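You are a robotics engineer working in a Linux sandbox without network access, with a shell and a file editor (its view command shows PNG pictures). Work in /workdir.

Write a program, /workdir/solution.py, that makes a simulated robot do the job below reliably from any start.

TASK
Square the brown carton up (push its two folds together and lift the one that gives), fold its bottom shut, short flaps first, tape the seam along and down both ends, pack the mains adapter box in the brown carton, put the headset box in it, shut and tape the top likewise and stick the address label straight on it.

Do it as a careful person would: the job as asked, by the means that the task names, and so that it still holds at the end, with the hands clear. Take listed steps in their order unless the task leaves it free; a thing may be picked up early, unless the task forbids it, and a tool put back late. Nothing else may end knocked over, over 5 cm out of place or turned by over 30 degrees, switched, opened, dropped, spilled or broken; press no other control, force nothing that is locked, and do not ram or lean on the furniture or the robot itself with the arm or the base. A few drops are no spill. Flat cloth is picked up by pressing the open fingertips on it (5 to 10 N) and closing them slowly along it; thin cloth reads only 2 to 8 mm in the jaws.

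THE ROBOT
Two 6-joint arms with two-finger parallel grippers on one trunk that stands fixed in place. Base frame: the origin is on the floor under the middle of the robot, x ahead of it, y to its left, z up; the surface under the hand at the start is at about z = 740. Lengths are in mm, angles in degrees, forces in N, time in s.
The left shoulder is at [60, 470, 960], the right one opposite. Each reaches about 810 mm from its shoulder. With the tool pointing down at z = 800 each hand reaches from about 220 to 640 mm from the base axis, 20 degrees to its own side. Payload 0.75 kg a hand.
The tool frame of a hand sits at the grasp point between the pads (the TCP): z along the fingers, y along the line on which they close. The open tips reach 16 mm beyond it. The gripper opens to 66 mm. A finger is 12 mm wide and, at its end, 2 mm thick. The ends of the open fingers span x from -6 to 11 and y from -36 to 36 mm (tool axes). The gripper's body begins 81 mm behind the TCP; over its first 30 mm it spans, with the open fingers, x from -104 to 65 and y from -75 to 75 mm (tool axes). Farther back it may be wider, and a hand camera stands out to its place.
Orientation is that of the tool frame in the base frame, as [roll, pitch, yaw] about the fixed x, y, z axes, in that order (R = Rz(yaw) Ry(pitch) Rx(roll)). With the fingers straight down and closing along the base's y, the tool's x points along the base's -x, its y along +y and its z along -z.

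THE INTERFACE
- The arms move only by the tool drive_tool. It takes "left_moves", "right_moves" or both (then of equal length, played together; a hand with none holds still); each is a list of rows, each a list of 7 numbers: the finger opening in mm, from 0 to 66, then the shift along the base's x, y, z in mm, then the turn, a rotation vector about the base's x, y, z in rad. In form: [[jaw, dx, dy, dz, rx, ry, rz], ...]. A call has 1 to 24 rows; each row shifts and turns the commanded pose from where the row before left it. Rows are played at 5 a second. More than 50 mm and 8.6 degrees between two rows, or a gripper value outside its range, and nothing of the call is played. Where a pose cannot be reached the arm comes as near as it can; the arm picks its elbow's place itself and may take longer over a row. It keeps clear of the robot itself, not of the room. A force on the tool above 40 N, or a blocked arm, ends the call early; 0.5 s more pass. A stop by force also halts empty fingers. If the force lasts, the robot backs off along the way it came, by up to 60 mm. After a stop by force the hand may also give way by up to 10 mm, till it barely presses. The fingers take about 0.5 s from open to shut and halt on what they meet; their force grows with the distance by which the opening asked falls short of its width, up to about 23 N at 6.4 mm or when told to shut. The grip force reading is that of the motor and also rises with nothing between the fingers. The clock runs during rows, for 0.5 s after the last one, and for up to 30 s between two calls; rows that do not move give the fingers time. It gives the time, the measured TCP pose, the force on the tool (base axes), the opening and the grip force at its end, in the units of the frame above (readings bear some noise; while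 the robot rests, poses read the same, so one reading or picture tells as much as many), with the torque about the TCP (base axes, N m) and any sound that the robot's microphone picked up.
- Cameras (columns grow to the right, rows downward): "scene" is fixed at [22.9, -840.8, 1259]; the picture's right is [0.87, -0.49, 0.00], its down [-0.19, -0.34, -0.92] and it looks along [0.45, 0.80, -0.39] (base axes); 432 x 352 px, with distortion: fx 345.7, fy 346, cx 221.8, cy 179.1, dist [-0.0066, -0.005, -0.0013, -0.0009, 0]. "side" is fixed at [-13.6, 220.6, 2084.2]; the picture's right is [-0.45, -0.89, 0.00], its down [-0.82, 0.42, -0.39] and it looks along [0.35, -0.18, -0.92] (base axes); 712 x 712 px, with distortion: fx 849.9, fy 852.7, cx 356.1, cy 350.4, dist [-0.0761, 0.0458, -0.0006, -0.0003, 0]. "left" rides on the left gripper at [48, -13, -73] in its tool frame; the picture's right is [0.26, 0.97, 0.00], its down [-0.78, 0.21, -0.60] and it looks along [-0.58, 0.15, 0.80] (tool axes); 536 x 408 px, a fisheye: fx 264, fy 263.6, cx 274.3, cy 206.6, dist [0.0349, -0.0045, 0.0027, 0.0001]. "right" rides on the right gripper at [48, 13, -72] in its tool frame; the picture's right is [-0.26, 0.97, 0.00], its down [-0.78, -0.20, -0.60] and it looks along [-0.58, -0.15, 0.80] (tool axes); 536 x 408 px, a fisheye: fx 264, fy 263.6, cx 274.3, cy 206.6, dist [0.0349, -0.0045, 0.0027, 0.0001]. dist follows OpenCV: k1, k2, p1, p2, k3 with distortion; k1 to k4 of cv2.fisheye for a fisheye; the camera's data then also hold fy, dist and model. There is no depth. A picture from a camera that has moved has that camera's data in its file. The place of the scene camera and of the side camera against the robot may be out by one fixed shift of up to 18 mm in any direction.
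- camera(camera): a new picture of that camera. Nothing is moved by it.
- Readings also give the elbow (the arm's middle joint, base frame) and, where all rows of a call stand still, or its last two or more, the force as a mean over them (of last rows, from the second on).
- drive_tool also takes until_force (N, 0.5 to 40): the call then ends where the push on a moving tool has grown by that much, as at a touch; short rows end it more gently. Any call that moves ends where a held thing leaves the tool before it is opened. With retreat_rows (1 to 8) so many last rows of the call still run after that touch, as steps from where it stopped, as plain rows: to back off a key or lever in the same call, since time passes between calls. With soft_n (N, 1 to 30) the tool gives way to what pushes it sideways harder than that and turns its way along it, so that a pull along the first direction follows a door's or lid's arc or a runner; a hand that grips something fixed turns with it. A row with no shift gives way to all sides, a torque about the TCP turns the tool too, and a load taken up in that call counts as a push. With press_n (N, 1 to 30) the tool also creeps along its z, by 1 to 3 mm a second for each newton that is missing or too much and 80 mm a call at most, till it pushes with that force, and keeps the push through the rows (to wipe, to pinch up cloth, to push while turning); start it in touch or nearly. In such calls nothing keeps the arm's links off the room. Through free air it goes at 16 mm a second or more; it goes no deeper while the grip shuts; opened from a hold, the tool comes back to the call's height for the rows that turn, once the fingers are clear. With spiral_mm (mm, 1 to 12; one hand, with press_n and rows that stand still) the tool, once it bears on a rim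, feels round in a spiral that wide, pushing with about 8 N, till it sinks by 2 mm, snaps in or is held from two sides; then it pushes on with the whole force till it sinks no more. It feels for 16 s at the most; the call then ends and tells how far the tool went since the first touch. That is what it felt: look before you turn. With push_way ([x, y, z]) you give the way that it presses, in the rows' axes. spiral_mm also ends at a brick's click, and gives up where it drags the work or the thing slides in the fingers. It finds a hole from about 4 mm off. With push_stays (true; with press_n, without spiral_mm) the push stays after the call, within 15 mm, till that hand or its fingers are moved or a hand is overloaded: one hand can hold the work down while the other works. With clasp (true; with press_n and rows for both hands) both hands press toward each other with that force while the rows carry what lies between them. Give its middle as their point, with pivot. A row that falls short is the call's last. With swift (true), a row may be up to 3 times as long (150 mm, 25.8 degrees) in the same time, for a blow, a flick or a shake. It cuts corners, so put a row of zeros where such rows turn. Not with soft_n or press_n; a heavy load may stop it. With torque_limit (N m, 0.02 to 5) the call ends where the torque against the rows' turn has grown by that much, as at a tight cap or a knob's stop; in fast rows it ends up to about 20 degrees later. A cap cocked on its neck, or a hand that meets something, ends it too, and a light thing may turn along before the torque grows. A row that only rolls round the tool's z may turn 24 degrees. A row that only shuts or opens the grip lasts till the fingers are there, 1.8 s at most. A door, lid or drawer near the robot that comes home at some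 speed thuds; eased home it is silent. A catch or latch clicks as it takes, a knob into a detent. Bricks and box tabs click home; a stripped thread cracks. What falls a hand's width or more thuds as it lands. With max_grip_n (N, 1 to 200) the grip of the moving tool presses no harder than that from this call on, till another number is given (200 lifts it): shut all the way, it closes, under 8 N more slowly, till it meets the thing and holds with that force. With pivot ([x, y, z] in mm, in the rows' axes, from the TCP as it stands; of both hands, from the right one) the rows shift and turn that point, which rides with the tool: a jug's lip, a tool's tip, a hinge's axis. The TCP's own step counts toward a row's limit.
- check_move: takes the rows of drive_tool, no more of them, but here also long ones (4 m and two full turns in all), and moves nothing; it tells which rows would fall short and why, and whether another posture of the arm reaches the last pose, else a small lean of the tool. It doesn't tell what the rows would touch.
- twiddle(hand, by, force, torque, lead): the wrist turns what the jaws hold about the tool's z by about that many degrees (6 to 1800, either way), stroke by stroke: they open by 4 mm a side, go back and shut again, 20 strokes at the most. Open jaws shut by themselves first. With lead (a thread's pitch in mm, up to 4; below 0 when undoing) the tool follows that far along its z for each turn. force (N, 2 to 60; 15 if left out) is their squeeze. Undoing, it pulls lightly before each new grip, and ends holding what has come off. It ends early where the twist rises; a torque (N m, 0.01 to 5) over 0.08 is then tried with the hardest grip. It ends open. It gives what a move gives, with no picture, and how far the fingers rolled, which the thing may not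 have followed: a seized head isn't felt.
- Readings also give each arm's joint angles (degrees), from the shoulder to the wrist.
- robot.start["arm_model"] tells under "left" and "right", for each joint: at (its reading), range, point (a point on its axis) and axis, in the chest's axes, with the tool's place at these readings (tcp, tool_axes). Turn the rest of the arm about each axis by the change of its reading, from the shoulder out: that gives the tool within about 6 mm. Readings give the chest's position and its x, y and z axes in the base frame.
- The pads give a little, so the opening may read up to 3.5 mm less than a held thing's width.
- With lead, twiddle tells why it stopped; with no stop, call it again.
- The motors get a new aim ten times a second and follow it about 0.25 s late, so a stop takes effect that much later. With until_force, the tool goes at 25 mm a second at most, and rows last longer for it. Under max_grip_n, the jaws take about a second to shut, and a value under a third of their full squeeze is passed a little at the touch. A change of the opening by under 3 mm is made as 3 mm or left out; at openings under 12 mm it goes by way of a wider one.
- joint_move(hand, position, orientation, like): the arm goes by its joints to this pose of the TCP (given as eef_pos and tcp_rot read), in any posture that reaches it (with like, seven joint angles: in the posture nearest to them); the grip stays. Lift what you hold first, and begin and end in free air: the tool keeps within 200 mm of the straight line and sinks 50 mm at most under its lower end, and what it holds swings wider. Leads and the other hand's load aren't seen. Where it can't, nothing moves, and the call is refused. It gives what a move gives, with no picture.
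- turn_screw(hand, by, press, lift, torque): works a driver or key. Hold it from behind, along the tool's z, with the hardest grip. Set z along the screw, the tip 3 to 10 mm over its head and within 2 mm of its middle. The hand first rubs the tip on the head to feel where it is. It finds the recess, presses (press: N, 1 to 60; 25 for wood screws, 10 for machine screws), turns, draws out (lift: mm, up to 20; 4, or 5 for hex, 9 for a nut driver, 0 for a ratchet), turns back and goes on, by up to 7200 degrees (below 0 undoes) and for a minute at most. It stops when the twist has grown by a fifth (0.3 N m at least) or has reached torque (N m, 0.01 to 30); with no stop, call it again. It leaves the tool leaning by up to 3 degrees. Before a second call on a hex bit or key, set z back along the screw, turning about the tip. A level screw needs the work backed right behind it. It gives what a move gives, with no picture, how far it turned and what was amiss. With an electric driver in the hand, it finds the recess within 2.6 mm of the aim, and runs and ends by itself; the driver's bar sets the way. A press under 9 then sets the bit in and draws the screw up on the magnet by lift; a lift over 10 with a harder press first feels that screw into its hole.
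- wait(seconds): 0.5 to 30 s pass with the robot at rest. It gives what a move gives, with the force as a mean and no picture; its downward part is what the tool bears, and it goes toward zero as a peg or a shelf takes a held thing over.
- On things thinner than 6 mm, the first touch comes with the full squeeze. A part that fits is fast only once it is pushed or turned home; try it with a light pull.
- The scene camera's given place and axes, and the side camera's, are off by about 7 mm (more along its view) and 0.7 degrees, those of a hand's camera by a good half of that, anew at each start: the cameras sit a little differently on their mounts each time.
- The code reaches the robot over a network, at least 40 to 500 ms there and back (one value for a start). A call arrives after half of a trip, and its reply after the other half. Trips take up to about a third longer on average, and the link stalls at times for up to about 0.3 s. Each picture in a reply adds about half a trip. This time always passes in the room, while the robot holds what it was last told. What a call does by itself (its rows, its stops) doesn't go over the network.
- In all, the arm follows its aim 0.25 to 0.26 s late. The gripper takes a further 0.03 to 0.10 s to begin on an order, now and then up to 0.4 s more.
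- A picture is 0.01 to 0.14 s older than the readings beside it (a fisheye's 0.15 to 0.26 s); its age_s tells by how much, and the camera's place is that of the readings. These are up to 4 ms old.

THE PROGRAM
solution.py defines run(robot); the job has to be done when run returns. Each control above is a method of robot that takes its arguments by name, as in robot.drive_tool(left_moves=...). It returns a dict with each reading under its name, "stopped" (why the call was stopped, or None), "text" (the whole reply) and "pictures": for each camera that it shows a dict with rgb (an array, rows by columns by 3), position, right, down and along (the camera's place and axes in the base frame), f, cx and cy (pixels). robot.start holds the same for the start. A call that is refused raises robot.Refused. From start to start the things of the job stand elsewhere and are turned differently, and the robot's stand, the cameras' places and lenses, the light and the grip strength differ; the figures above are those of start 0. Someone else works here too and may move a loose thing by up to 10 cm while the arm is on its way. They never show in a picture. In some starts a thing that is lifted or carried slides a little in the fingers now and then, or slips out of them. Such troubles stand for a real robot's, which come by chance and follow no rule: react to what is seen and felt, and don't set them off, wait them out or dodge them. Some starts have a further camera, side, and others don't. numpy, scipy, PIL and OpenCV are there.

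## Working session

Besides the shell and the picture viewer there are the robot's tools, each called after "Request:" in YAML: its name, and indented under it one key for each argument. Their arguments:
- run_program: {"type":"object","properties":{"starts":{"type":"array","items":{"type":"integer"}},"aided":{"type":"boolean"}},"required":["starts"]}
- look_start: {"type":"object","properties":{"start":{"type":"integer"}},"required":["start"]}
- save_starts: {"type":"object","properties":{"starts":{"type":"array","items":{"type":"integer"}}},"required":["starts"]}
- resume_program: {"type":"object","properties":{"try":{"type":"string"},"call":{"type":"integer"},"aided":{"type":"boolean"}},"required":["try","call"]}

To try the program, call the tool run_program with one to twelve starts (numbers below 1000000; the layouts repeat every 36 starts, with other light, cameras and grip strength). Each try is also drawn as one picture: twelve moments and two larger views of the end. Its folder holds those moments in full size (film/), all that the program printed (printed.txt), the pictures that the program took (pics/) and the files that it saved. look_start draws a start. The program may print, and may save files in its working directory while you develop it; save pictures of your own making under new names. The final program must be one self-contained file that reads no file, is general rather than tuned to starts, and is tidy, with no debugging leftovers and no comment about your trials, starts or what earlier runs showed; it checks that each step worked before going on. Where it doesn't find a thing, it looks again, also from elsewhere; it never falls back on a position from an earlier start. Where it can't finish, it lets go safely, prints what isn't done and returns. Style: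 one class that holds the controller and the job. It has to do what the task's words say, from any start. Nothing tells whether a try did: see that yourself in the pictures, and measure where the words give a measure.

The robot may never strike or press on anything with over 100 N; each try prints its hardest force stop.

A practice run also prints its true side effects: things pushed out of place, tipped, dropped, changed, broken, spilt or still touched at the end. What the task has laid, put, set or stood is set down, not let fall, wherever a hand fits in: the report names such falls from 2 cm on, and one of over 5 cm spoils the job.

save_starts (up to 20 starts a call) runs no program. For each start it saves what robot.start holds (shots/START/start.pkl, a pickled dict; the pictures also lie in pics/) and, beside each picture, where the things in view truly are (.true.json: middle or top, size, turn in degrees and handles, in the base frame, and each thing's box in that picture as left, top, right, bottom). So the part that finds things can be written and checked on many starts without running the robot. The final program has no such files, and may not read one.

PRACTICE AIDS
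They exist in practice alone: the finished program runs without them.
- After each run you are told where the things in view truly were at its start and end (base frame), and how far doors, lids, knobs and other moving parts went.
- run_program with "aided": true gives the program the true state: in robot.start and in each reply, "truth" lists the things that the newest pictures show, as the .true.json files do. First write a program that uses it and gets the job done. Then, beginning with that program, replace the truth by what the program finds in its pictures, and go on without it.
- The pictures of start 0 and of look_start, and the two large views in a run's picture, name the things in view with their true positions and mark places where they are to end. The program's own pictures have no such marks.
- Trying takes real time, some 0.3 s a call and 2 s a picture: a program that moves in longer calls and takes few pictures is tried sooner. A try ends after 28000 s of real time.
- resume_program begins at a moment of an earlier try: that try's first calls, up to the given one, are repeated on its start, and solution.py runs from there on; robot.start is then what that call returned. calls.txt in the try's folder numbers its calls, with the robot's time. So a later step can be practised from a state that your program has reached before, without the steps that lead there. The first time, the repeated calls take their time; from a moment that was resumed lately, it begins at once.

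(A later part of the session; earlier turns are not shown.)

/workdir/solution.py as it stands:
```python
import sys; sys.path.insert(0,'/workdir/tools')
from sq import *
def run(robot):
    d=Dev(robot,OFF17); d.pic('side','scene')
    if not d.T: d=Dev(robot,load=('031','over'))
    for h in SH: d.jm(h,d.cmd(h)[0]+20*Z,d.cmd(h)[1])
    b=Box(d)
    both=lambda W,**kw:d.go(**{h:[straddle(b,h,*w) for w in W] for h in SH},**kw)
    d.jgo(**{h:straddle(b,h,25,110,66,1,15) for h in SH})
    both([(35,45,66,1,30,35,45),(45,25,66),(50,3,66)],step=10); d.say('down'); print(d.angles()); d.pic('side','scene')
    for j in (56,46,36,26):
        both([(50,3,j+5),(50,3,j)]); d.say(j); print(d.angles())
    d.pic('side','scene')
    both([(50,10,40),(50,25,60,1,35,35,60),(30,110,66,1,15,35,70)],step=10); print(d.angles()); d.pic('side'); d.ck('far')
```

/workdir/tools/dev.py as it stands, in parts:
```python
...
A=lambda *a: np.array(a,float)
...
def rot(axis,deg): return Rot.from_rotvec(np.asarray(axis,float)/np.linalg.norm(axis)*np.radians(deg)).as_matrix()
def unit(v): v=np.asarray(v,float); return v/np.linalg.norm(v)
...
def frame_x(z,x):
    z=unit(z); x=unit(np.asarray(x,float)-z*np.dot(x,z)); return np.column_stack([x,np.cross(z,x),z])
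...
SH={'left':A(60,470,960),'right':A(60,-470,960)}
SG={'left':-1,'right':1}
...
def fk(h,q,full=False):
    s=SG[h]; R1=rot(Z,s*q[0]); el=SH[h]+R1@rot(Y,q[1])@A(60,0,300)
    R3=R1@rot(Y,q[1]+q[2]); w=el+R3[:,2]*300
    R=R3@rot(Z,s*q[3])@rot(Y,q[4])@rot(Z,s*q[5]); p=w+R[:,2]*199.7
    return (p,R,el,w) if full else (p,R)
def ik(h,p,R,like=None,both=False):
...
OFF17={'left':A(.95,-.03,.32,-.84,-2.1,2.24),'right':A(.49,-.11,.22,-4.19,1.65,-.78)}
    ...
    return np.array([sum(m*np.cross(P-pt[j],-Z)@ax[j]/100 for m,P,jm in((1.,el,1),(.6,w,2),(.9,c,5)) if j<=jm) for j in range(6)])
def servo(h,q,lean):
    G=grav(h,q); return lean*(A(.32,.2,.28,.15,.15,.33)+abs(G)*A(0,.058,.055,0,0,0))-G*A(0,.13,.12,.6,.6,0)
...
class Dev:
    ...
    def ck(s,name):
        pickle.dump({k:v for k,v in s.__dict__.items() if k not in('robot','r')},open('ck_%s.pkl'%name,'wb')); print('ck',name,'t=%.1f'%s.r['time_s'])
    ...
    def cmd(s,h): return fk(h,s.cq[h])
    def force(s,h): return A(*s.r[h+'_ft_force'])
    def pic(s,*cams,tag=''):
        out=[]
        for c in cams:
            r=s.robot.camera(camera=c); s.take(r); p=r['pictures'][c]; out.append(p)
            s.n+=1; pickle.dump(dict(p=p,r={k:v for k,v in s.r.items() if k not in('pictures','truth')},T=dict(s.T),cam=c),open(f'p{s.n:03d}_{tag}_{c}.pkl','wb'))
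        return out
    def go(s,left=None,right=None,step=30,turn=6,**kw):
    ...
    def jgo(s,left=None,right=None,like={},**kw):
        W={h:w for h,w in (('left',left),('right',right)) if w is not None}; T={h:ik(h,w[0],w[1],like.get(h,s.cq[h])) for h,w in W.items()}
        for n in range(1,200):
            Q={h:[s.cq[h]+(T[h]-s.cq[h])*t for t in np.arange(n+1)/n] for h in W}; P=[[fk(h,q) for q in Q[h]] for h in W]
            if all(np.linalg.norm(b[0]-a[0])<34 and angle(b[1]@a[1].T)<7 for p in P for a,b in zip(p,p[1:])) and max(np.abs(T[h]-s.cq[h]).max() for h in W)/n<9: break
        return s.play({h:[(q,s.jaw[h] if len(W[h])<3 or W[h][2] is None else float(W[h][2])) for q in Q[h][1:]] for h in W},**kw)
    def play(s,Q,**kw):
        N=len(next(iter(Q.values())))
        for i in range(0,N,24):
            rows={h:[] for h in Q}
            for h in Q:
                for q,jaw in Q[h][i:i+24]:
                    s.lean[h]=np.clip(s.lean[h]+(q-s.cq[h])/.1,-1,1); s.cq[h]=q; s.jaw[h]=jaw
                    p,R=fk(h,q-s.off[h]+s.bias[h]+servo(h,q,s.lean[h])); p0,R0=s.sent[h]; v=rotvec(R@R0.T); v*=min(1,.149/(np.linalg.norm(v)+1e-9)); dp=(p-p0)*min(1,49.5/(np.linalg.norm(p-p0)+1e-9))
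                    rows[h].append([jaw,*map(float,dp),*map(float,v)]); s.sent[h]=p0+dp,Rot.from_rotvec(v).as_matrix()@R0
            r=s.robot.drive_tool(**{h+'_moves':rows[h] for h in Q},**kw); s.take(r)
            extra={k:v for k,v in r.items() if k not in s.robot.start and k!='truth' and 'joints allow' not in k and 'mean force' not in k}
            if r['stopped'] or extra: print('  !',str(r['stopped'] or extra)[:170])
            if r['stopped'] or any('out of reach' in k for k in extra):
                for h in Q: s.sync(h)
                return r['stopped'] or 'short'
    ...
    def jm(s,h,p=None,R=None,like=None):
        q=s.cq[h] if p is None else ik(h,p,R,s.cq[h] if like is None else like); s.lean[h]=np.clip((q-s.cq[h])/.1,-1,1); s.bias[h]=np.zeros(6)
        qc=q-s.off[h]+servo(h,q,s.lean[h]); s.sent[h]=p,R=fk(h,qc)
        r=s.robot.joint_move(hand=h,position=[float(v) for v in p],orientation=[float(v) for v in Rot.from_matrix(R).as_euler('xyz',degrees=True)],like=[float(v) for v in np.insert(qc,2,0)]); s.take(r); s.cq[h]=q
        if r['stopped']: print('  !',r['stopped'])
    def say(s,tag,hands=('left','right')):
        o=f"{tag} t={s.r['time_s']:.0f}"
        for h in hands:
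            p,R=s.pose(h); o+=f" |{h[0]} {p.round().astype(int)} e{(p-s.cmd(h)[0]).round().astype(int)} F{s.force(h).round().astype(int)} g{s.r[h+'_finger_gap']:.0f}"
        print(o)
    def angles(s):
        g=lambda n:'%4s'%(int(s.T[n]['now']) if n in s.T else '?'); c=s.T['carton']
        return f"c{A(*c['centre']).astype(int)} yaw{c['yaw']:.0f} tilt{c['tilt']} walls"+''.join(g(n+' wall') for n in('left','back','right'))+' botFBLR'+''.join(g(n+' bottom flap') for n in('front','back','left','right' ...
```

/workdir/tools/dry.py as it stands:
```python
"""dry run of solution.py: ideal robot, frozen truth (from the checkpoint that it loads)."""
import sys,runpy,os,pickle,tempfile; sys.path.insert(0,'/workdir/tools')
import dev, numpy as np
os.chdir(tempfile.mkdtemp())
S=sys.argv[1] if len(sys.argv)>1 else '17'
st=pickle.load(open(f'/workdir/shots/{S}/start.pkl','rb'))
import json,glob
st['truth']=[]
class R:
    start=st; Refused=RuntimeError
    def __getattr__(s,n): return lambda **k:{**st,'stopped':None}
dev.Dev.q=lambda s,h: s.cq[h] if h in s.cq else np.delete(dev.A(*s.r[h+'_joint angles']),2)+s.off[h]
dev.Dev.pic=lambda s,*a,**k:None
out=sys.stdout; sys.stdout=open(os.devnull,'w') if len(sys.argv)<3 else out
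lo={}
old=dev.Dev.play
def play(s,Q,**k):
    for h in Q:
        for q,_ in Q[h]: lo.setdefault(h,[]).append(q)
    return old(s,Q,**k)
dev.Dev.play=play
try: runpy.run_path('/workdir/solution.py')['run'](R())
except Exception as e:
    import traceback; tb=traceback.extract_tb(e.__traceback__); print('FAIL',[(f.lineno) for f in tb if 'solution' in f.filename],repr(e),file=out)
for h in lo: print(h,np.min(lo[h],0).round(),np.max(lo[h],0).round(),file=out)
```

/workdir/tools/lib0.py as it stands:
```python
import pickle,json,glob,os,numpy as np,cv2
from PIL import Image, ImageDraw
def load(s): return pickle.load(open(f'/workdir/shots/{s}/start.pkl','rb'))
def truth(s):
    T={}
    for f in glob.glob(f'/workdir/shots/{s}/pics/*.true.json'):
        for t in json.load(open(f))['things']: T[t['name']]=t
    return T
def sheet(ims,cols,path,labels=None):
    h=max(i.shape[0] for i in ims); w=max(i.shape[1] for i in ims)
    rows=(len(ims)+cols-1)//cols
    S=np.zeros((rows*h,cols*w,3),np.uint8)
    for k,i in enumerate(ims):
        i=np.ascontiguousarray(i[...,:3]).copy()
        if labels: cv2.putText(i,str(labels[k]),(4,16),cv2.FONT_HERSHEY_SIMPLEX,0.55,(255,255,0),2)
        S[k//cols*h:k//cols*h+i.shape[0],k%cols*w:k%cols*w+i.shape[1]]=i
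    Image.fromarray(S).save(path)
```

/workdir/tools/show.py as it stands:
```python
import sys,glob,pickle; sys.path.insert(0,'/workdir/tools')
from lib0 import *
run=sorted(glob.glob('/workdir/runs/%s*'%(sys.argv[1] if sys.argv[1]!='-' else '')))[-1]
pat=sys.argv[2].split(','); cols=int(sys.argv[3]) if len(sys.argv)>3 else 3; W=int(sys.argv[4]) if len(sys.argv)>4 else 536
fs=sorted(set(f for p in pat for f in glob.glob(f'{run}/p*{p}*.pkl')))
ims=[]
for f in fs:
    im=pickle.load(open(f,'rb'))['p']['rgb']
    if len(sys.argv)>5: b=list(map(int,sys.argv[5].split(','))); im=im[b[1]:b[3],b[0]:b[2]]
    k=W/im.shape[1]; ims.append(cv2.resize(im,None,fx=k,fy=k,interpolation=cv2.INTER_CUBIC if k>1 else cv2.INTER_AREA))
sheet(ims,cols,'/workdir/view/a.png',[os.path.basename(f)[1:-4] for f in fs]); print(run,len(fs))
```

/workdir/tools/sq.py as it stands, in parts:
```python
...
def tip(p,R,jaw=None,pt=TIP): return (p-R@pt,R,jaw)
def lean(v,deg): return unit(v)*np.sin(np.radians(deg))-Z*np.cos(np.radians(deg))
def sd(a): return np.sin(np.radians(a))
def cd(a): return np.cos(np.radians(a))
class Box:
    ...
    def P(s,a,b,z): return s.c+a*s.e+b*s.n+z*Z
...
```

View /workdir/view/b.png

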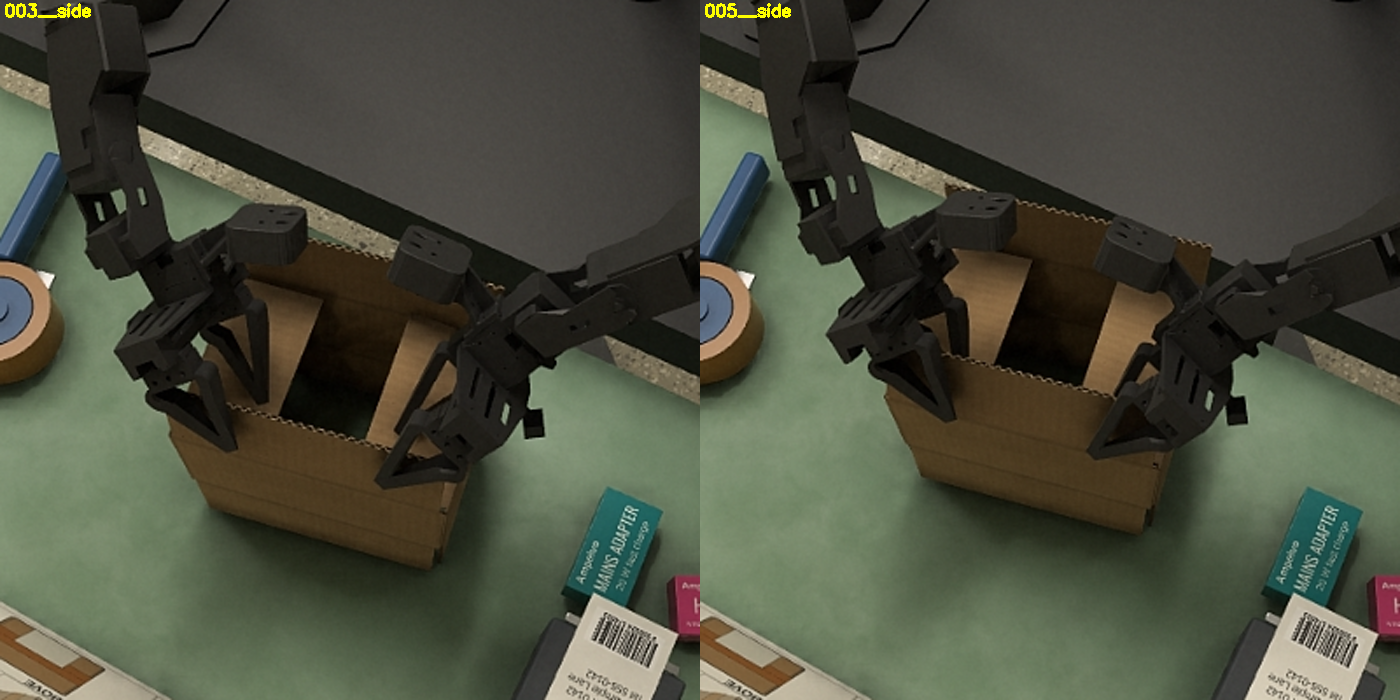

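```bash
cd /workdir; sed -i 's/(50,3,66)\]/(50,3,66),(50,-12,66)]/; s/(50,3,j+5),(50,3,j)/(50,-12,j+5),(50,-12,j)/' solution.py; python3 tools/dry.py
```

```text
left [ 44.  14.  73. -44.  15. -45.] [ 60.  22. 100.  12.  72.  51.]
right [  31.   12.   35.   25.   18. -124.] [ 39.  40. 108.  60. 122. -81.]
```

Request:
resume_program:
  try: "031_start17"
  call: 55
  aided: true

```text
start 17: the program ran to its end; ended at 139 s after 16 calls; force stops 0; side effects: none; picture: runs/033_start17/film.png
truly, at the start (base frame, mm): brown carton middle [366.0, 0.0, 742.0], turned -90.0 degrees; mains adapter box middle [370.0, 208.0, 758.0], turned -178.0 degrees; brown carton inside top [321.0, 0.0, 818.0], turned -90.0 degrees; headset box middle [370.0, 327.0, 756.0], turned 116.0 degrees; address label middle [481.0, 255.0, 815.0], turned -90.0 degrees; brown carton front bottom flap middle [277.0, 0.0, 742.0], turned to 0.0 degrees (shut 90.0, open 0.0); brown carton left bottom flap middle [281.0, 35.0, 748.0], turned to 0.0 degrees (shut 90.0, open 0.0); brown carton left wall middle [366.0, 35.0, 748.0], turned to 2.0 degrees (shut 90.0, open 0.0); brown carton back bottom flap middle [277.0, -150.0, 751.0], turned to 0.0 degrees (shut 90.0, open 0.0); brown carton back wall middle [366.0, -150.0, 751.0], turned to 178.0 degrees (shut 90.0, open 0.0); brown carton left top flap middle [451.0, 35.0, 748.0], turned to 0.0 degrees (shut 90.0, open 0.0); brown carton front top flap middle [455.0, 0.0, 742.0], turned to 0.0 degrees (shut 90.0, open 0.0); brown carton back top flap middle [455.0, -150.0, 751.0], turned to 0.0 degrees (shut 90.0, open 0.0); label feeder middle [507.0, 255.0, 777.0], turned -90.0 degrees; blue tape gun middle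 [400.0, -411.0, 769.0], turned 10.0 degrees
truly, at the end (base frame, mm): brown carton middle [276.0, -62.0, 866.0], turned -76.0 degrees; mains adapter box middle [367.0, 221.0, 758.0], turned -178.0 degrees; brown carton inside top [351.0, -43.0, 911.0], turned -76.0 degrees; headset box middle [370.0, 327.0, 756.0], turned 116.0 degrees; address label middle [481.0, 255.0, 815.0], turned -90.0 degrees; brown carton back bottom flap middle [423.0, -32.0, 955.0], turned to 6.2 degrees (shut 90.0, open 0.0); brown carton left bottom flap middle [331.0, 30.0, 933.0], turned to 59.6 degrees (shut 90.0, open 0.0); brown carton right bottom flap middle [370.0, -118.0, 915.0], turned to 87.3 degrees (shut 90.0, open 0.0); brown carton back wall middle [427.0, -31.0, 866.0], turned to 92.5 degrees (shut 90.0, open 0.0); brown carton front bottom flap middle [275.0, -62.0, 955.0], turned to -1.3 degrees (shut 90.0, open 0.0); brown carton right wall middle [378.0, -155.0, 866.0], turned to 87.5 degrees (shut 90.0, open 0.0); brown carton left wall middle [325.0, 62.0, 866.0], turned to 87.5 degrees (shut 90.0, open 0.0); brown carton back top flap middle [427.0, -31.0, 778.0], turned to -1.2 degrees (shut 90.0, open 0.0); brown carton right top flap middle [378.0, -155.0, 782.0], turned to -0.3 degrees (shut 90.0, open 0.0); brown carton left top flap middle [325.0, 62.0, 782.0], turned to 0.0 degrees (shut 90.0, open 0.0); brown carton front top flap middle [277.0, -61.0, 778.0], turned to 1.7 degrees (shut 90.0, open 0.0)
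truly, parts that move: brown carton front bottom flap turns from 90 (shut) to 0 (open) degrees: 0 at the start, -1.4 to 0 on the way, -1.3 at the end; brown carton left bottom flap turns from 90 (shut) to 0 (open) degrees: 0 at the start, 0 to 95.9 on the way, 59.6 at the end; brown carton left wall turns from 90 (shut) to 0 (open) degrees: 2 at the start, 2 to 88.3 on the way, 87.5 at the end; brown carton back bottom flap turns from 90 (shut) to 0 (open) degrees: 0 at the start, -1.5 to 18.6 on the way, 6.2 at the end; brown carton back wall turns from 90 (shut) to 0 (open) degrees: 178 at the start, 91.7 to 178 on the way, 92.5 at the end; brown carton left top flap turns from 90 (shut) to 0 (open) degrees: 0 at the start, 0 to 0 on the way, 0 at the end; brown carton front top flap turns from 90 (shut) to 0 (open) degrees: 0 at the start, 0 to 7.6 on the way, 1.7 at the end; brown carton back top flap turns from 90 (shut) to 0 (open) degrees: 0 at the start, -4.7 to 0 on the way, -1.2 at the end
down t=128 |l [432  36 946] e[5 0 9] F[2 0 8] g66 |r [455 -88 944] e[4 0 7] F[3 0 7] g66
c[317 -48 866] yaw-79 tilt90 walls  88  91  88 botFBLR  -1  11  94 100 top   3  -2   0   0
56 t=130 |l [429  36 942] e[6 1 8] F[2 0 7] g57 |r [452 -89 942] e[5 0 8] F[8 5 2] g56
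c[308 -49 866] yaw-79 tilt90 walls  87  92  87 botFBLR  -1  12  95  99 top   5  -2   0   0
46 t=131 |l [424  35 938] e[6 0 7] F[ 3 -2  6] g46 |r [448 -89 941] e[ 5  0 10] F[8 4 2] g47
c[300 -53 866] yaw-78 tilt90 walls  87  92  87 botFBLR  -1  13  95  97 top   6  -3   0   0
36 t=132 |l [421  34 936] e[6 0 8] F[3 0 7] g37 |r [445 -91 939] e[ 6  0 11] F[7 4 4] g36
c[292 -54 866] yaw-78 tilt90 walls  87  92  87 botFBLR  -1  15  95  96 top   7  -3   0   0
26 t=134 |l [418  33 934] e[7 1 9] F[4 0 8] g26 |r [441 -90 939] e[ 7  1 14] F[6 4 5] g26
c[287 -56 866] yaw-77 tilt90 walls  87  92  87 botFBLR  -1  18  93  93 top   6  -4   0   0
c[276 -62 866] yaw-76 tilt90 walls  87  92  87 botFBLR  -1   6  59  87 top   1  -1   0   0
ck far t=138.8
```

```bash
cd /workdir; cat > solution.py <<'E'
import sys; sys.path.insert(0,'/workdir/tools')
from sq import *
def tau(d,h):
    q=d.cq[h]; e=d.q(h)-q; return e
def run(robot):
    d=Dev(robot,load=('031','over')); b=Box(d,920)
    def push(h,a,z,tilt=25):
        sg=-1 if h=='left' else 1
        return tip(b.c+sg*(b.dl*75-a*b.n)+z*Z+sg*20*b.e,frame_x(lean(-sg*b.e*.5-sg*b.n*.0,tilt),sg*b.e),0)
    both=lambda W,**kw:d.go(**{h:[push(h,*w) for w in W] for h in SH},**kw)
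    d.jgo(**{h:push(h,-25,130) for h in SH}); both([(-25,60)]); d.say('free')
    for ph in (0,10,20,30,45,60,75):
        both([(60*sd(ph)-6,60*cd(ph))],step=5); d.say(ph); print(d.angles()[20:])
        if ph in(20,60): d.pic('side')
    both([(30,70),(-25,90)]); print(d.angles())
E
python3 tools/dry.py
```

```text
FAIL [11] TypeError("unsupported operand type(s) for -: 'NoneType' and 'float'")
```

Request:
resume_program:
  try: "031_start17"
  call: 41
  aided: true

```text
start 17: the program crashed; ended at 90 s after 0 calls; force stops 0; side effects: none; picture: runs/034_start17/film.png
truly, at the start (base frame, mm): brown carton middle [366.0, 0.0, 742.0], turned -90.0 degrees; mains adapter box middle [370.0, 208.0, 758.0], turned -178.0 degrees; brown carton inside top [321.0, 0.0, 818.0], turned -90.0 degrees; headset box middle [370.0, 327.0, 756.0], turned 116.0 degrees; address label middle [481.0, 255.0, 815.0], turned -90.0 degrees; brown carton front bottom flap middle [277.0, 0.0, 742.0], turned to 0.0 degrees (shut 90.0, open 0.0); brown carton left bottom flap middle [281.0, 35.0, 748.0], turned to 0.0 degrees (shut 90.0, open 0.0); brown carton left wall middle [366.0, 35.0, 748.0], turned to 2.0 degrees (shut 90.0, open 0.0); brown carton back bottom flap middle [277.0, -150.0, 751.0], turned to 0.0 degrees (shut 90.0, open 0.0); brown carton back wall middle [366.0, -150.0, 751.0], turned to 178.0 degrees (shut 90.0, open 0.0); brown carton left top flap middle [451.0, 35.0, 748.0], turned to 0.0 degrees (shut 90.0, open 0.0); brown carton front top flap middle [455.0, 0.0, 742.0], turned to 0.0 degrees (shut 90.0, open 0.0); brown carton back top flap middle [455.0, -150.0, 751.0], turned to 0.0 degrees (shut 90.0, open 0.0);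 label feeder middle [507.0, 255.0, 777.0], turned -90.0 degrees; blue tape gun middle [400.0, -411.0, 769.0], turned 10.0 degrees
truly, at the end (base frame, mm): brown carton middle [321.0, -31.0, 866.0], turned -80.0 degrees; mains adapter box middle [367.0, 221.0, 758.0], turned -178.0 degrees; brown carton inside top [397.0, -18.0, 911.0], turned -80.0 degrees; headset box middle [370.0, 327.0, 756.0], turned 116.0 degrees; address label middle [481.0, 255.0, 815.0], turned -90.0 degrees; brown carton right bottom flap middle [417.0, -147.0, 951.0], turned to 1.4 degrees (shut 90.0, open 0.0); brown carton left bottom flap middle [379.0, 72.0, 951.0], turned to 1.2 degrees (shut 90.0, open 0.0); brown carton front bottom flap middle [321.0, -31.0, 955.0], turned to -1.4 degrees (shut 90.0, open 0.0); brown carton back bottom flap middle [475.0, -45.0, 955.0], turned to -0.9 degrees (shut 90.0, open 0.0); brown carton right wall middle [417.0, -148.0, 866.0], turned to 74.4 degrees (shut 90.0, open 0.0); brown carton left wall middle [379.0, 72.0, 866.0], turned to 74.4 degrees (shut 90.0, open 0.0); brown carton back wall middle [474.0, -45.0, 866.0], turned to 105.6 degrees (shut 90.0, open 0.0); brown carton right top flap middle [417.0, -148.0, 782.0], turned to -0.3 degrees (shut 90.0, open 0.0); brown carton left top flap middle [379.0, 72.0, 782.0], turned to 0.0 degrees (shut 90.0, open 0.0); brown carton front top flap middle [322.0, -31.0, 778.0], turned to 0.2 degrees (shut 90.0, open 0.0); brown carton back top flap middle [474.0, -45.0, 778.0], turned to 0.5 degrees (shut 90.0, open 0.0)
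truly, parts that move: brown carton front bottom flap turns from 90 (shut) to 0 (open) degrees: 0 at the start, -4.2 to 0.1 on the way, -1.4 at the end; brown carton left bottom flap turns from 90 (shut) to 0 (open) degrees: 0 at the start, 0 to 3.6 on the way, 1.2 at the end; brown carton left wall turns from 90 (shut) to 0 (open) degrees: 2 at the start, 2 to 135 on the way, 74.4 at the end; brown carton back bottom flap turns from 90 (shut) to 0 (open) degrees: 0 at the start, -0.9 to 0 on the way, -0.9 at the end; brown carton back wall turns from 90 (shut) to 0 (open) degrees: 178 at the start, 45 to 178 on the way, 105.6 at the end; brown carton left top flap turns from 90 (shut) to 0 (open) degrees: 0 at the start, 0 to 0 on the way, 0 at the end; brown carton front top flap turns from 90 (shut) to 0 (open) degrees: 0 at the start, 0 to 0.2 on the way, 0.2 at the end; brown carton back top flap turns from 90 (shut) to 0 (open) degrees: 0 at the start, 0 to 1.4 on the way, 0.5 at the end
Traceback (most recent call last):
  File "solution.py", line 11, in run
    d.jgo(**{h:push(h,-25,130) for h in SH}); both([(-25,60)]); d.say('free')
    ~~~~~^^^^^^^^^^^^^^^^^^^^^^^^^^^^^^^^^^^
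  File "/workdir/tools/dev.py", line 119, in jgo
    Q={h:[s.cq[h]+(T[h]-s.cq[h])*t for t in np.arange(n+1)/n] for h in W}; P=[[fk(h,q) for q in Q[h]] for h in W]
                   ~~~~^~~~~~~~
TypeError: unsupported operand type(s) for -: 'NoneType' and 'float'
```

```bash
cd /workdir; sed -i 's/def push(h,a,z,tilt=25)/def push(h,a,z,tilt=35)/; s/push(h,-25,130)/push(h,-20,100)/; s/(-25,90)/(-20,90)/' solution.py; python3 tools/dry.py
```

```text
left [ 51.  14.  76. -22.  42. -43.] [61. 23. 90. 25. 68. 53.]
right [  32.   27.   36.   24.   62. -124.] [ 36.  42.  80.  36. 119. -65.]
```

Request:
resume_program:
  try: "031_start17"
  call: 41
  aided: true

```text
start 17: the program ran to its end; ended at 109 s after 12 calls; force stops 0; side effects: none; picture: runs/035_start17/film.png
truly, at the start (base frame, mm): brown carton middle [366.0, 0.0, 742.0], turned -90.0 degrees; mains adapter box middle [370.0, 208.0, 758.0], turned -178.0 degrees; brown carton inside top [321.0, 0.0, 818.0], turned -90.0 degrees; headset box middle [370.0, 327.0, 756.0], turned 116.0 degrees; address label middle [481.0, 255.0, 815.0], turned -90.0 degrees; brown carton front bottom flap middle [277.0, 0.0, 742.0], turned to 0.0 degrees (shut 90.0, open 0.0); brown carton left bottom flap middle [281.0, 35.0, 748.0], turned to 0.0 degrees (shut 90.0, open 0.0); brown carton left wall middle [366.0, 35.0, 748.0], turned to 2.0 degrees (shut 90.0, open 0.0); brown carton back bottom flap middle [277.0, -150.0, 751.0], turned to 0.0 degrees (shut 90.0, open 0.0); brown carton back wall middle [366.0, -150.0, 751.0], turned to 178.0 degrees (shut 90.0, open 0.0); brown carton left top flap middle [451.0, 35.0, 748.0], turned to 0.0 degrees (shut 90.0, open 0.0); brown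 carton front top flap middle [455.0, 0.0, 742.0], turned to 0.0 degrees (shut 90.0, open 0.0); brown carton back top flap middle [455.0, -150.0, 751.0], turned to 0.0 degrees (shut 90.0, open 0.0); label feeder middle [507.0, 255.0, 777.0], turned -90.0 degrees; blue tape gun middle [400.0, -411.0, 769.0], turned 10.0 degrees
truly, at the end (base frame, mm): brown carton middle [323.0, -13.0, 866.0], turned -107.0 degrees; mains adapter box middle [367.0, 221.0, 758.0], turned -178.0 degrees; brown carton inside top [396.0, -35.0, 911.0], turned -107.0 degrees; headset box middle [370.0, 327.0, 756.0], turned 116.0 degrees; address label middle [481.0, 255.0, 815.0], turned -90.0 degrees; brown carton back bottom flap middle [454.0, -62.0, 953.0], turned to 20.0 degrees (shut 90.0, open 0.0); brown carton front bottom flap middle [336.0, -17.0, 953.0], turned to 21.7 degrees (shut 90.0, open 0.0); brown carton back wall middle [467.0, -66.0, 866.0], turned to 93.6 degrees (shut 90.0, open 0.0); brown carton left bottom flap middle [428.0, 69.0, 951.0], turned to -1.3 degrees (shut 90.0, open 0.0); brown carton right bottom flap middle [362.0, -147.0, 951.0], turned to -1.4 degrees (shut 90.0, open 0.0); brown carton left wall middle [427.0, 68.0, 866.0], turned to 86.4 degrees (shut 90.0, open 0.0); brown carton right wall middle [363.0, -146.0, 866.0], turned to 86.4 degrees (shut 90.0, open 0.0); brown carton back top flap middle [467.0, -66.0, 778.0], turned to 0.4 degrees (shut 90.0, open 0.0); brown carton front top flap middle [323.0, -13.0, 778.0], turned to 0.6 degrees (shut 90.0, open 0.0); brown carton left top flap middle [427.0, 68.0, 782.0], turned to 0.0 degrees (shut 90.0, open 0.0); brown carton right top flap middle [362.0, -147.0, 782.0], turned to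 -0.3 degrees (shut 90.0, open 0.0)
truly, parts that move: brown carton front bottom flap turns from 90 (shut) to 0 (open) degrees: 0 at the start, -4.2 to 47.8 on the way, 21.7 at the end; brown carton left bottom flap turns from 90 (shut) to 0 (open) degrees: 0 at the start, -3.6 to 3.6 on the way, -1.3 at the end; brown carton left wall turns from 90 (shut) to 0 (open) degrees: 2 at the start, 2 to 135 on the way, 86.4 at the end; brown carton back bottom flap turns from 90 (shut) to 0 (open) degrees: 0 at the start, -0.9 to 44.9 on the way, 20 at the end; brown carton back wall turns from 90 (shut) to 0 (open) degrees: 178 at the start, 45 to 178 on the way, 93.6 at the end; brown carton left top flap turns from 90 (shut) to 0 (open) degrees: 0 at the start, 0 to 0 on the way, 0 at the end; brown carton front top flap turns from 90 (shut) to 0 (open) degrees: 0 at the start, -0.3 to 0.6 on the way, 0.6 at the end; brown carton back top flap turns from 90 (shut) to 0 (open) degrees: 0 at the start, -0.3 to 1.4 on the way, 0.4 at the end
free t=95 |l [294 -12 994] e[ 0 -1 -2] F[0 0 3] g0 |r [501 -65 986] e[  0   0 -10] F[7 5 2] g0
0 t=96 |l [309 -10 996] e[-3 -3  0] F[-7  6 -1] g0 |r [483 -70 992] e[ 1 -1 -4] F[14  8  2] g0
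4 tilt90 walls  76 103  76 botFBLR   1   1   1   1 top   0   0   0   0
10 t=98 |l [317 -10 995] e[-5 -4  0] F[-8  7  0] g0 |r [475 -74 991] e[ 3 -4 -4] F[14  8  2] g0
9 tilt90 walls  81  98  81 botFBLR   4   5   1   1 top   0   0   0   0
20 t=99 |l [325 -10 995] e[-8 -6  3] F[-8  6  0] g0 |r [468 -77 991] e[ 6 -5 -1] F[14  7  3] g0
3 tilt90 walls  83  96  83 botFBLR   7   8   1   1 top   0   0   0   0
30 t=101 |l [332 -10 995] e[-10  -9   7] F[-9  5  3] g0 |r [461 -79 990] e[ 8 -5  2] F[13  6  3] g0
5 tilt90 walls  83  96  83 botFBLR  13  13   1   1 top   0   0   0   0
45 t=103 |l [337 -12 983] e[-18 -13   5] F[-10   7   4] g0 |r [453 -83 985] e[12 -7  7] F[15  6  6] g0
6 tilt90 walls  83  96  83 botFBLR  18  19   0   0 top   0   0   0   0
60 t=105 |l [345 -14 976] e[-18 -16  10] F[-6 -2 10] g0 |r [448 -86 978] e[16 -8 12] F[14  4  7] g0
6 tilt90 walls  83  96  83 botFBLR  31  29  -1   0 top   0   0   0   0
75 t=107 |l [352 -12 964] e[-18 -15  13] F[-4 -3 12] g0 |r [440 -86 969] e[14 -7 17] F[12  4 10] g0
6 tilt90 walls  83  96  83 botFBLR  47  44  -3  -3 top   0   0   0   0
c[323 -13 866] yaw-107 tilt90 walls  86  93  86 botFBLR  21  20  -1  -1 top   0   0   0   0
```

```bash
cd /workdir
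python3 - <<'E'
s=open('tools/dev.py').read()
s=s.replace("""            extra={k:v for k,v in r.items()""","""            with open('servo.log','ab') as f: pickle.dump({h:(s.cq[h],ik(h,*s.sent[h],s.cq[h])+s.off[h],s.q(h),s.force(h),A(*r[h+'_torque'])) for h in Q},f)
            extra={k:v for k,v in r.items()""")
s=s.replace("def servo(h,q,lean):","""def jac(h,q):
    p,R,el,w=fk(h,q,True); s=SG[h]; R1=rot(Z,s*q[0]); R3=R1@rot(Y,q[1]+q[2]); R4=R3@rot(Z,s*q[3])
    ax=[s*Z,R1[:,1],R1[:,1],s*R3[:,2],R4[:,1],s*R[:,2]]; pt=[SH[h],SH[h],el,w,w,w]
    return np.array([np.r_[np.cross(a,p-c)/1000,a] for a,c in zip(ax,pt)]).T
def servo(h,q,lean):""")
open('tools/dev.py','w').write(s)
E
cat >> tools/sq.py <<'E'
def hold2(b,z,jaw=66,a=55,n=15,tau=35,roll=20):
    R=rot(b.e,roll)@frame_x(lean(b.e,tau),-b.n); y=R[:,1]*np.sign(R[:,1]@b.e)
    return tip(b.P(a,n,z)-y*(jaw/2+1),R,jaw)
E
cat > solution.py <<'E'
import sys; sys.path.insert(0,'/workdir/tools')
from sq import *
def run(robot):
    d=Dev(robot,OFF17); d.pic('side','scene')
    if not d.T: d=Dev(robot,load=('031','over'))
    for h in SH: d.jm(h,d.cmd(h)[0]+20*Z,d.cmd(h)[1])
    b=Box(d)
    push=lambda ph,r=65:tip(b.P(80,74+6-r*sd(ph),4+r*cd(ph)),frame_x(lean(-b.e,40),b.e),0)
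    d.jgo(right=tip(b.P(130,60,120),frame_x(lean(-b.e,40),b.e),0))
    d.jgo(left=hold2(b,130)); d.go(left=hold2(b,45,a=60))
    for z,j in ((25,64),(10,60),(-2,60),(-12,60)):
        d.go(left=hold2(b,z,j),step=8); d.say(z,['left']); print(d.angles())
    d.pic('side','scene'); d.ck('hold')
    d.go(right=[(push(-15)[0]+45*Z,None),push(-15)])
    for ph in (10,25,40,55):
        d.go(right=push(ph),step=6); d.say(ph); print(d.angles())
    d.pic('side','scene')
    d.go(right=[push(20,70),push(-10,90),(push(-10,90)[0]+50*b.e,None)]); d.go(left=hold2(b,130)); print(d.angles()); d.pic('side'); d.ck('far')
E
python3 tools/dry.py; python3 -c "
import json
for t in json.load(open('/workdir/shots/17/pics/000_side.true.json')):
    if 'carton' in t['name']: print(t['name'],t.get('size'),t.get('centre'))" 2>&1 | tail -14
```

```text
right [  21.   23.   34.   26.   65. -123.] [ 35.  40.  84.  42. 123. -73.]
left [ 56.  20.  56. -20.  29.  59.] [60. 37. 74. -1. 69. 61.]
Traceback (most recent call last):
  File "<string>", line 4, in <module>
    if 'carton' in t['name']: print(t['name'],t.get('size'),t.get('centre'))
                   ~^^^^^^^^
TypeError: string indices must be integers, not 'str'
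```

Request:
resume_program:
  try: "031_start17"
  call: 55
  aided: true

```text
start 17: the program ran to its end; ended at 148 s after 23 calls; force stops 0; side effects: none; picture: runs/036_start17/film.png
truly, at the start (base frame, mm): brown carton middle [366.0, 0.0, 742.0], turned -90.0 degrees; mains adapter box middle [370.0, 208.0, 758.0], turned -178.0 degrees; brown carton inside top [321.0, 0.0, 818.0], turned -90.0 degrees; headset box middle [370.0, 327.0, 756.0], turned 116.0 degrees; address label middle [481.0, 255.0, 815.0], turned -90.0 degrees; brown carton front bottom flap middle [277.0, 0.0, 742.0], turned to 0.0 degrees (shut 90.0, open 0.0); brown carton left bottom flap middle [281.0, 35.0, 748.0], turned to 0.0 degrees (shut 90.0, open 0.0); brown carton left wall middle [366.0, 35.0, 748.0], turned to 2.0 degrees (shut 90.0, open 0.0); brown carton back bottom flap middle [277.0, -150.0, 751.0], turned to 0.0 degrees (shut 90.0, open 0.0); brown carton back wall middle [366.0, -150.0, 751.0], turned to 178.0 degrees (shut 90.0, open 0.0); brown carton left top flap middle [451.0, 35.0, 748.0], turned to 0.0 degrees (shut 90.0, open 0.0); brown carton front top flap middle [455.0, 0.0, 742.0], turned to 0.0 degrees (shut 90.0, open 0.0); brown carton back top flap middle [455.0, -150.0, 751.0], turned to 0.0 degrees (shut 90.0, open 0.0); label feeder middle [507.0, 255.0, 777.0], turned -90.0 degrees; blue tape gun middle [400.0, -411.0, 769.0], turned 10.0 degrees
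truly, at the end (base frame, mm): brown carton middle [306.0, -28.0, 866.0], turned -84.0 degrees; mains adapter box middle [367.0, 221.0, 758.0], turned -178.0 degrees; brown carton inside top [382.0, -21.0, 911.0], turned -84.0 degrees; headset box middle [370.0, 327.0, 756.0], turned 116.0 degrees; address label middle [481.0, 255.0, 815.0], turned -90.0 degrees; brown carton back bottom flap middle [452.0, -15.0, 955.0], turned to 11.3 degrees (shut 90.0, open 0.0); brown carton right bottom flap middle [390.0, -95.0, 920.0], turned to 79.3 degrees (shut 90.0, open 0.0); brown carton front bottom flap middle [305.0, -28.0, 955.0], turned to -1.4 degrees (shut 90.0, open 0.0); brown carton left bottom flap middle [375.0, 53.0, 924.0], turned to 72.9 degrees (shut 90.0, open 0.0); brown carton back wall middle [459.0, -15.0, 866.0], turned to 90.7 degrees (shut 90.0, open 0.0); brown carton right wall middle [394.0, -133.0, 866.0], turned to 89.3 degrees (shut 90.0, open 0.0); brown carton left wall middle [371.0, 90.0, 866.0], turned to 89.3 degrees (shut 90.0, open 0.0); brown carton right top flap middle [394.0, -133.0, 782.0], turned to -0.3 degrees (shut 90.0, open 0.0); brown carton back top flap middle [460.0, -15.0, 778.0], turned to -0.6 degrees (shut 90.0, open 0.0); brown carton front top flap middle [307.0, -28.0, 778.0], turned to 1.3 degrees (shut 90.0, open 0.0); brown carton left top flap middle [371.0, 90.0, 782.0], turned to 0.0 degrees (shut 90.0, open 0.0)
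truly, parts that move: brown carton front bottom flap turns from 90 (shut) to 0 (open) degrees: 0 at the start, -1.4 to 0 on the way, -1.4 at the end; brown carton left bottom flap turns from 90 (shut) to 0 (open) degrees: 0 at the start, 0 to 100.8 on the way, 72.9 at the end; brown carton left wall turns from 90 (shut) to 0 (open) degrees: 2 at the start, 2 to 89.5 on the way, 89.3 at the end; brown carton back bottom flap turns from 90 (shut) to 0 (open) degrees: 0 at the start, -1.5 to 30.5 on the way, 11.3 at the end; brown carton back wall turns from 90 (shut) to 0 (open) degrees: 178 at the start, 90.5 to 178 on the way, 90.7 at the end; brown carton left top flap turns from 90 (shut) to 0 (open) degrees: 0 at the start, 0 to 0 on the way, 0 at the end; brown carton front top flap turns from 90 (shut) to 0 (open) degrees: 0 at the start, 0 to 3.6 on the way, 1.3 at the end; brown carton back top flap turns from 90 (shut) to 0 (open) degrees: 0 at the start, -1.4 to 0.2 on the way, -0.6 at the end
25 t=129 |l [420 -51 938] e[-1 -2  1] F[ 1 -2  4] g66
c[317 -35 866] yaw-79 tilt90 walls  87  92  87 botFBLR  -1  -1  78  63 top   1   0   0   0
10 t=130 |l [421 -52 927] e[ 1 -1  4] F[ 0 -2  5] g60
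c[317 -35 866] yaw-79 tilt90 walls  87  92  87 botFBLR  -1  -1  84  72 top   0   0   0   0
-2 t=131 |l [421 -53 916] e[ 0 -2  5] F[2 0 6] g60
c[317 -35 866] yaw-79 tilt90 walls  87  92  87 botFBLR  -1  -1  92  85 top   0   0   0   0
-12 t=133 |l [421 -53 908] e[ 0 -2  7] F[1 0 6] g60
c[317 -35 866] yaw-79 tilt90 walls  87  92  87 botFBLR  -1  -1  99  96 top   0   0   0   0
ck hold t=132.7
10 t=138 |l [418 -55 907] e[-3 -4  5] F[0 0 6] g60 |r [ 483 -108  999] e[ 3 -2  0] F[14  6  1] g0
c[314 -35 866] yaw-80 tilt90 walls  87  92  87 botFBLR  -1   6 100  97 top   2   0   0   0
25 t=139 |l [415 -57 907] e[-5 -6  5] F[0 0 5] g60 |r [ 470 -113  999] e[ 6 -3  4] F[11  4  3] g0
c[309 -36 866] yaw-82 tilt90 walls  88  91  88 botFBLR  -1   9 100  97 top   3   0   0   0
40 t=141 |l [415 -57 907] e[-5 -6  5] F[-1  1  6] g60 |r [ 458 -115  996] e[ 8 -3 11] F[11  4  6] g0
c[307 -36 866] yaw-82 tilt90 walls  89  91  89 botFBLR  -1  18 100  97 top   3  -1   0   0
55 t=142 |l [415 -57 907] e[-5 -6  5] F[-2  0  4] g60 |r [ 446 -116  984] e[ 8 -2 11] F[12  5  5] g0
c[307 -36 866] yaw-82 tilt90 walls  89  90  89 botFBLR  -1  30 100  98 top   3  -1   0   0
c[306 -28 866] yaw-84 tilt90 walls  89  90  89 botFBLR  -1  11  72  79 top   1   0   0   0
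ck far t=147.0
```

```bash
cd /workdir; cat > tools/kfit.py <<'E'
import sys; sys.path.insert(0,'/workdir/tools')
from dev import *
np.set_printoptions(precision=2)
def logs(fn):
    out=[]
    with open(fn,'rb') as f:
        for _ in range(5000):
            try: out.append(pickle.load(f))
            except EOFError: break
    return out
if __name__=='__main__':
  D=[]
  for run in sys.argv[1:]:
    for l in logs(f'/workdir/runs/{run}/servo.log'):
        for h,(qd,qc,qm,F,T) in l.items():
            D.append((h,qc-servo(h,qd,0)-qm,jac(h,qm).T@np.r_[F,T],qm-qd,qm))
  a=np.array([d[1] for d in D]); t=np.array([d[2] for d in D])
  for j in range(6):
    k,c=np.polyfit(a[:,j],t[:,j],1); print(j,round(k,3),round(c,2),'rms',np.std(t[:,j]-k*a[:,j]-c).round(3),'range',a[:,j].min().round(1),a[:,j].max().round(1))
E
python3 tools/kfit.py 036_start17; python3 tools/show.py 036 003,005,007 3 500 130,130,530,530
```

```text
0 -2.081 -0.4 rms 0.742 range -0.4 1.1
1 -1.323 -1.05 rms 1.341 range -1.0 1.2
2 -4.147 0.69 rms 0.566 range -0.5 1.3
3 -0.201 0.12 rms 0.26 range -0.6 0.5
4 -1.842 -1.0 rms 1.605 range -0.5 0.4
5 -0.072 -0.01 rms 0.038 range -0.5 0.8
/workdir/runs/036_start17 3
```

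View /workdir/view/a.png

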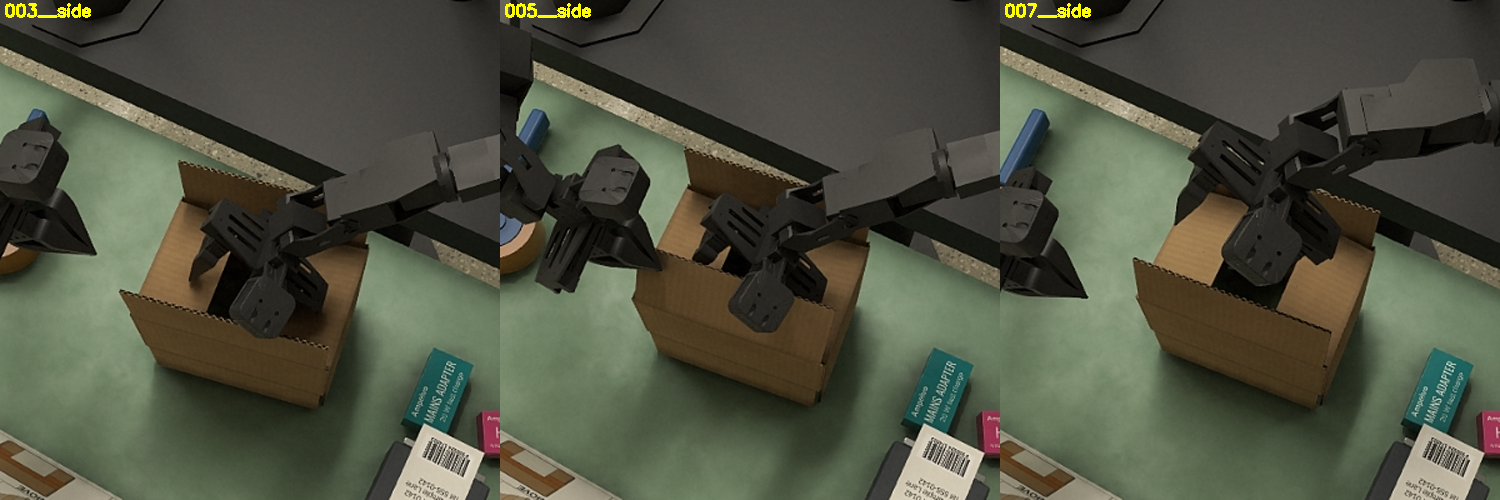

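```bash
cd /workdir; python3 - <<'E'
import sys; sys.path.insert(0,'/workdir/tools')
from kfit import *
from scipy.optimize import least_squares
D=[]
for l in logs('/workdir/runs/036_start17/servo.log'):
    for h,(qd,qc,qm,F,T) in l.items(): D.append((h,qc-servo(h,qd,0)-qm,jac(h,qm),F,T,qm-qd))
for d in D: print(d[0][0],d[1],d[3],d[4],(d[2][:3].T@d[3])[:3])
a=np.array([d[1] for d in D]); t=np.array([d[2][:3].T@d[3] for d in D])
for j in range(6):
    k,c=np.polyfit(a[:,j],t[:,j],1); print(j,round(k,3),round(c,2),'rms',np.std(t[:,j]-k*a[:,j]-c).round(3))
E
```

```text
r [-0.24  0.59 -0.48  0.05  0.07 -0.46] [-10.2  -4.   -2.1] [-0.03 -0.01 -0.12] [1.5  0.08 2.37]
l [ 0.15  0.83 -0.32 -0.31 -0.54  0.24] [-6.5  9.9 -2.3] [ 0.12  0.04 -0.07] [-0.18  0.47  2.7 ]
l [ 0.27  0.91  0.3  -0.58  0.29  0.78] [0.5 0.3 2.8] [ 0.07  0.08 -0.06] [-0.37 -1.78 -1.18]
l [-0.42  0.75  0.72 -0.17  0.03  0.35] [ 0.9 -1.7  4.3] [ 0.17  0.11 -0.03] [ 0.14 -2.76 -2.24]
l [ 0.06  1.02  0.66  0.32  0.14 -0.35] [ 0.5 -1.9  4.9] [ 0.13  0.14 -0.05] [ 0.43 -3.17 -2.48]
l [-0.04  0.95  0.89  0.34 -0.03 -0.34] [ 2.1 -0.3  5.9] [ 0.12  0.13 -0.04] [-0.99 -3.81 -2.79]
l [-0.04  1.2   0.79  0.48  0.03 -0.35] [1.4 0.2 5.5] [ 0.14  0.12 -0.08] [-0.8  -3.53 -2.41]
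r [ 0.08 -0.45  0.73  0.31 -0.33 -0.3 ] [10.4  5.5  1.5] [-0.06  0.05  0.  ] [-1.4  -0.35 -2.38]
r [ 0.67 -0.96  0.78  0.14 -0.03  0.14] [14.4  6.   0.9] [0.   0.06 0.08] [-2.67  0.12 -3.2 ]
r [ 0.93 -0.68  1.18  0.22 -0.11 -0.14] [11.3  4.   2.8] [-0.14  0.02  0.06] [-2.4  -1.03 -3.3 ]
r [ 1.06 -0.08  1.32 -0.13  0.13 -0.43] [10.8  3.8  6.5] [-0.22  0.09  0.06] [-2.32 -2.96 -4.59]
r [ 1.    0.05  1.08 -0.3   0.41 -0.22] [12.2  5.   5.3] [-0.22  0.05  0.1 ] [-2.38 -2.39 -4.78]
r [ 0.06 -1.03  0.7   0.18 -0.06 -0.4 ] [14.5  5.8  2.6] [-0.06  0.06 -0.01] [-1.94 -0.43 -3.2 ]
l [-0.29 -0.93 -0.12 -0.01 -0.04 -0.22] [-0.1 -1.4 -3.8] [-0.05 -0.03  0.06] [0.56 2.49 1.47]
0 -2.154 -0.42 rms 0.755
1 -1.38 -1.15 rms 1.39
2 -4.228 0.63 rms 0.558
3 -0.262 0.16 rms 0.312
4 -1.903 -1.1 rms 1.627
5 -0.0 0.0 rms 0.0
```

```bash
cd /workdir
python3 - <<'E'
import sys,glob; sys.path.insert(0,'/workdir/tools')
from dev import *
from lib0 import *
ims=[]
for f in sorted(glob.glob('/workdir/runs/00[2-7]*/p*right.pkl')):
    D=pickle.load(open(f,'rb')); T=D['T']
    g=[t for n,t in T.items() if 'tape gun' in n and 'centre' in t]
    if not g: continue
    c=A(*g[0]['centre']); p=D['p']; v=c-p['position']; 
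    if np.linalg.norm(v)<290 and unit(v)@p['along']>.8: print(f,np.linalg.norm(v).round()); ims.append(p['rgb'])
print(g)
if ims: sheet(ims[:6],3,'/workdir/view/a.png',None)
E
ls view
```

```text
/workdir/runs/004_start24/p001_gun_right.pkl 224.0
/workdir/runs/004_start24/p003_gun_right.pkl 212.0
/workdir/runs/005_start24/p017_cal_right.pkl 266.0
[{'name': 'blue tape gun', 'centre': [400.0, -461.0, 769.0], 'size': [307.0, 125.0, 58.0], 'yaw': 10.0, 'tilt': 0, 'foot_top_z': [740.0, 798.0], 'handles': [[311.0, -494.0, 769.0]]}]
a.png
b.png
```

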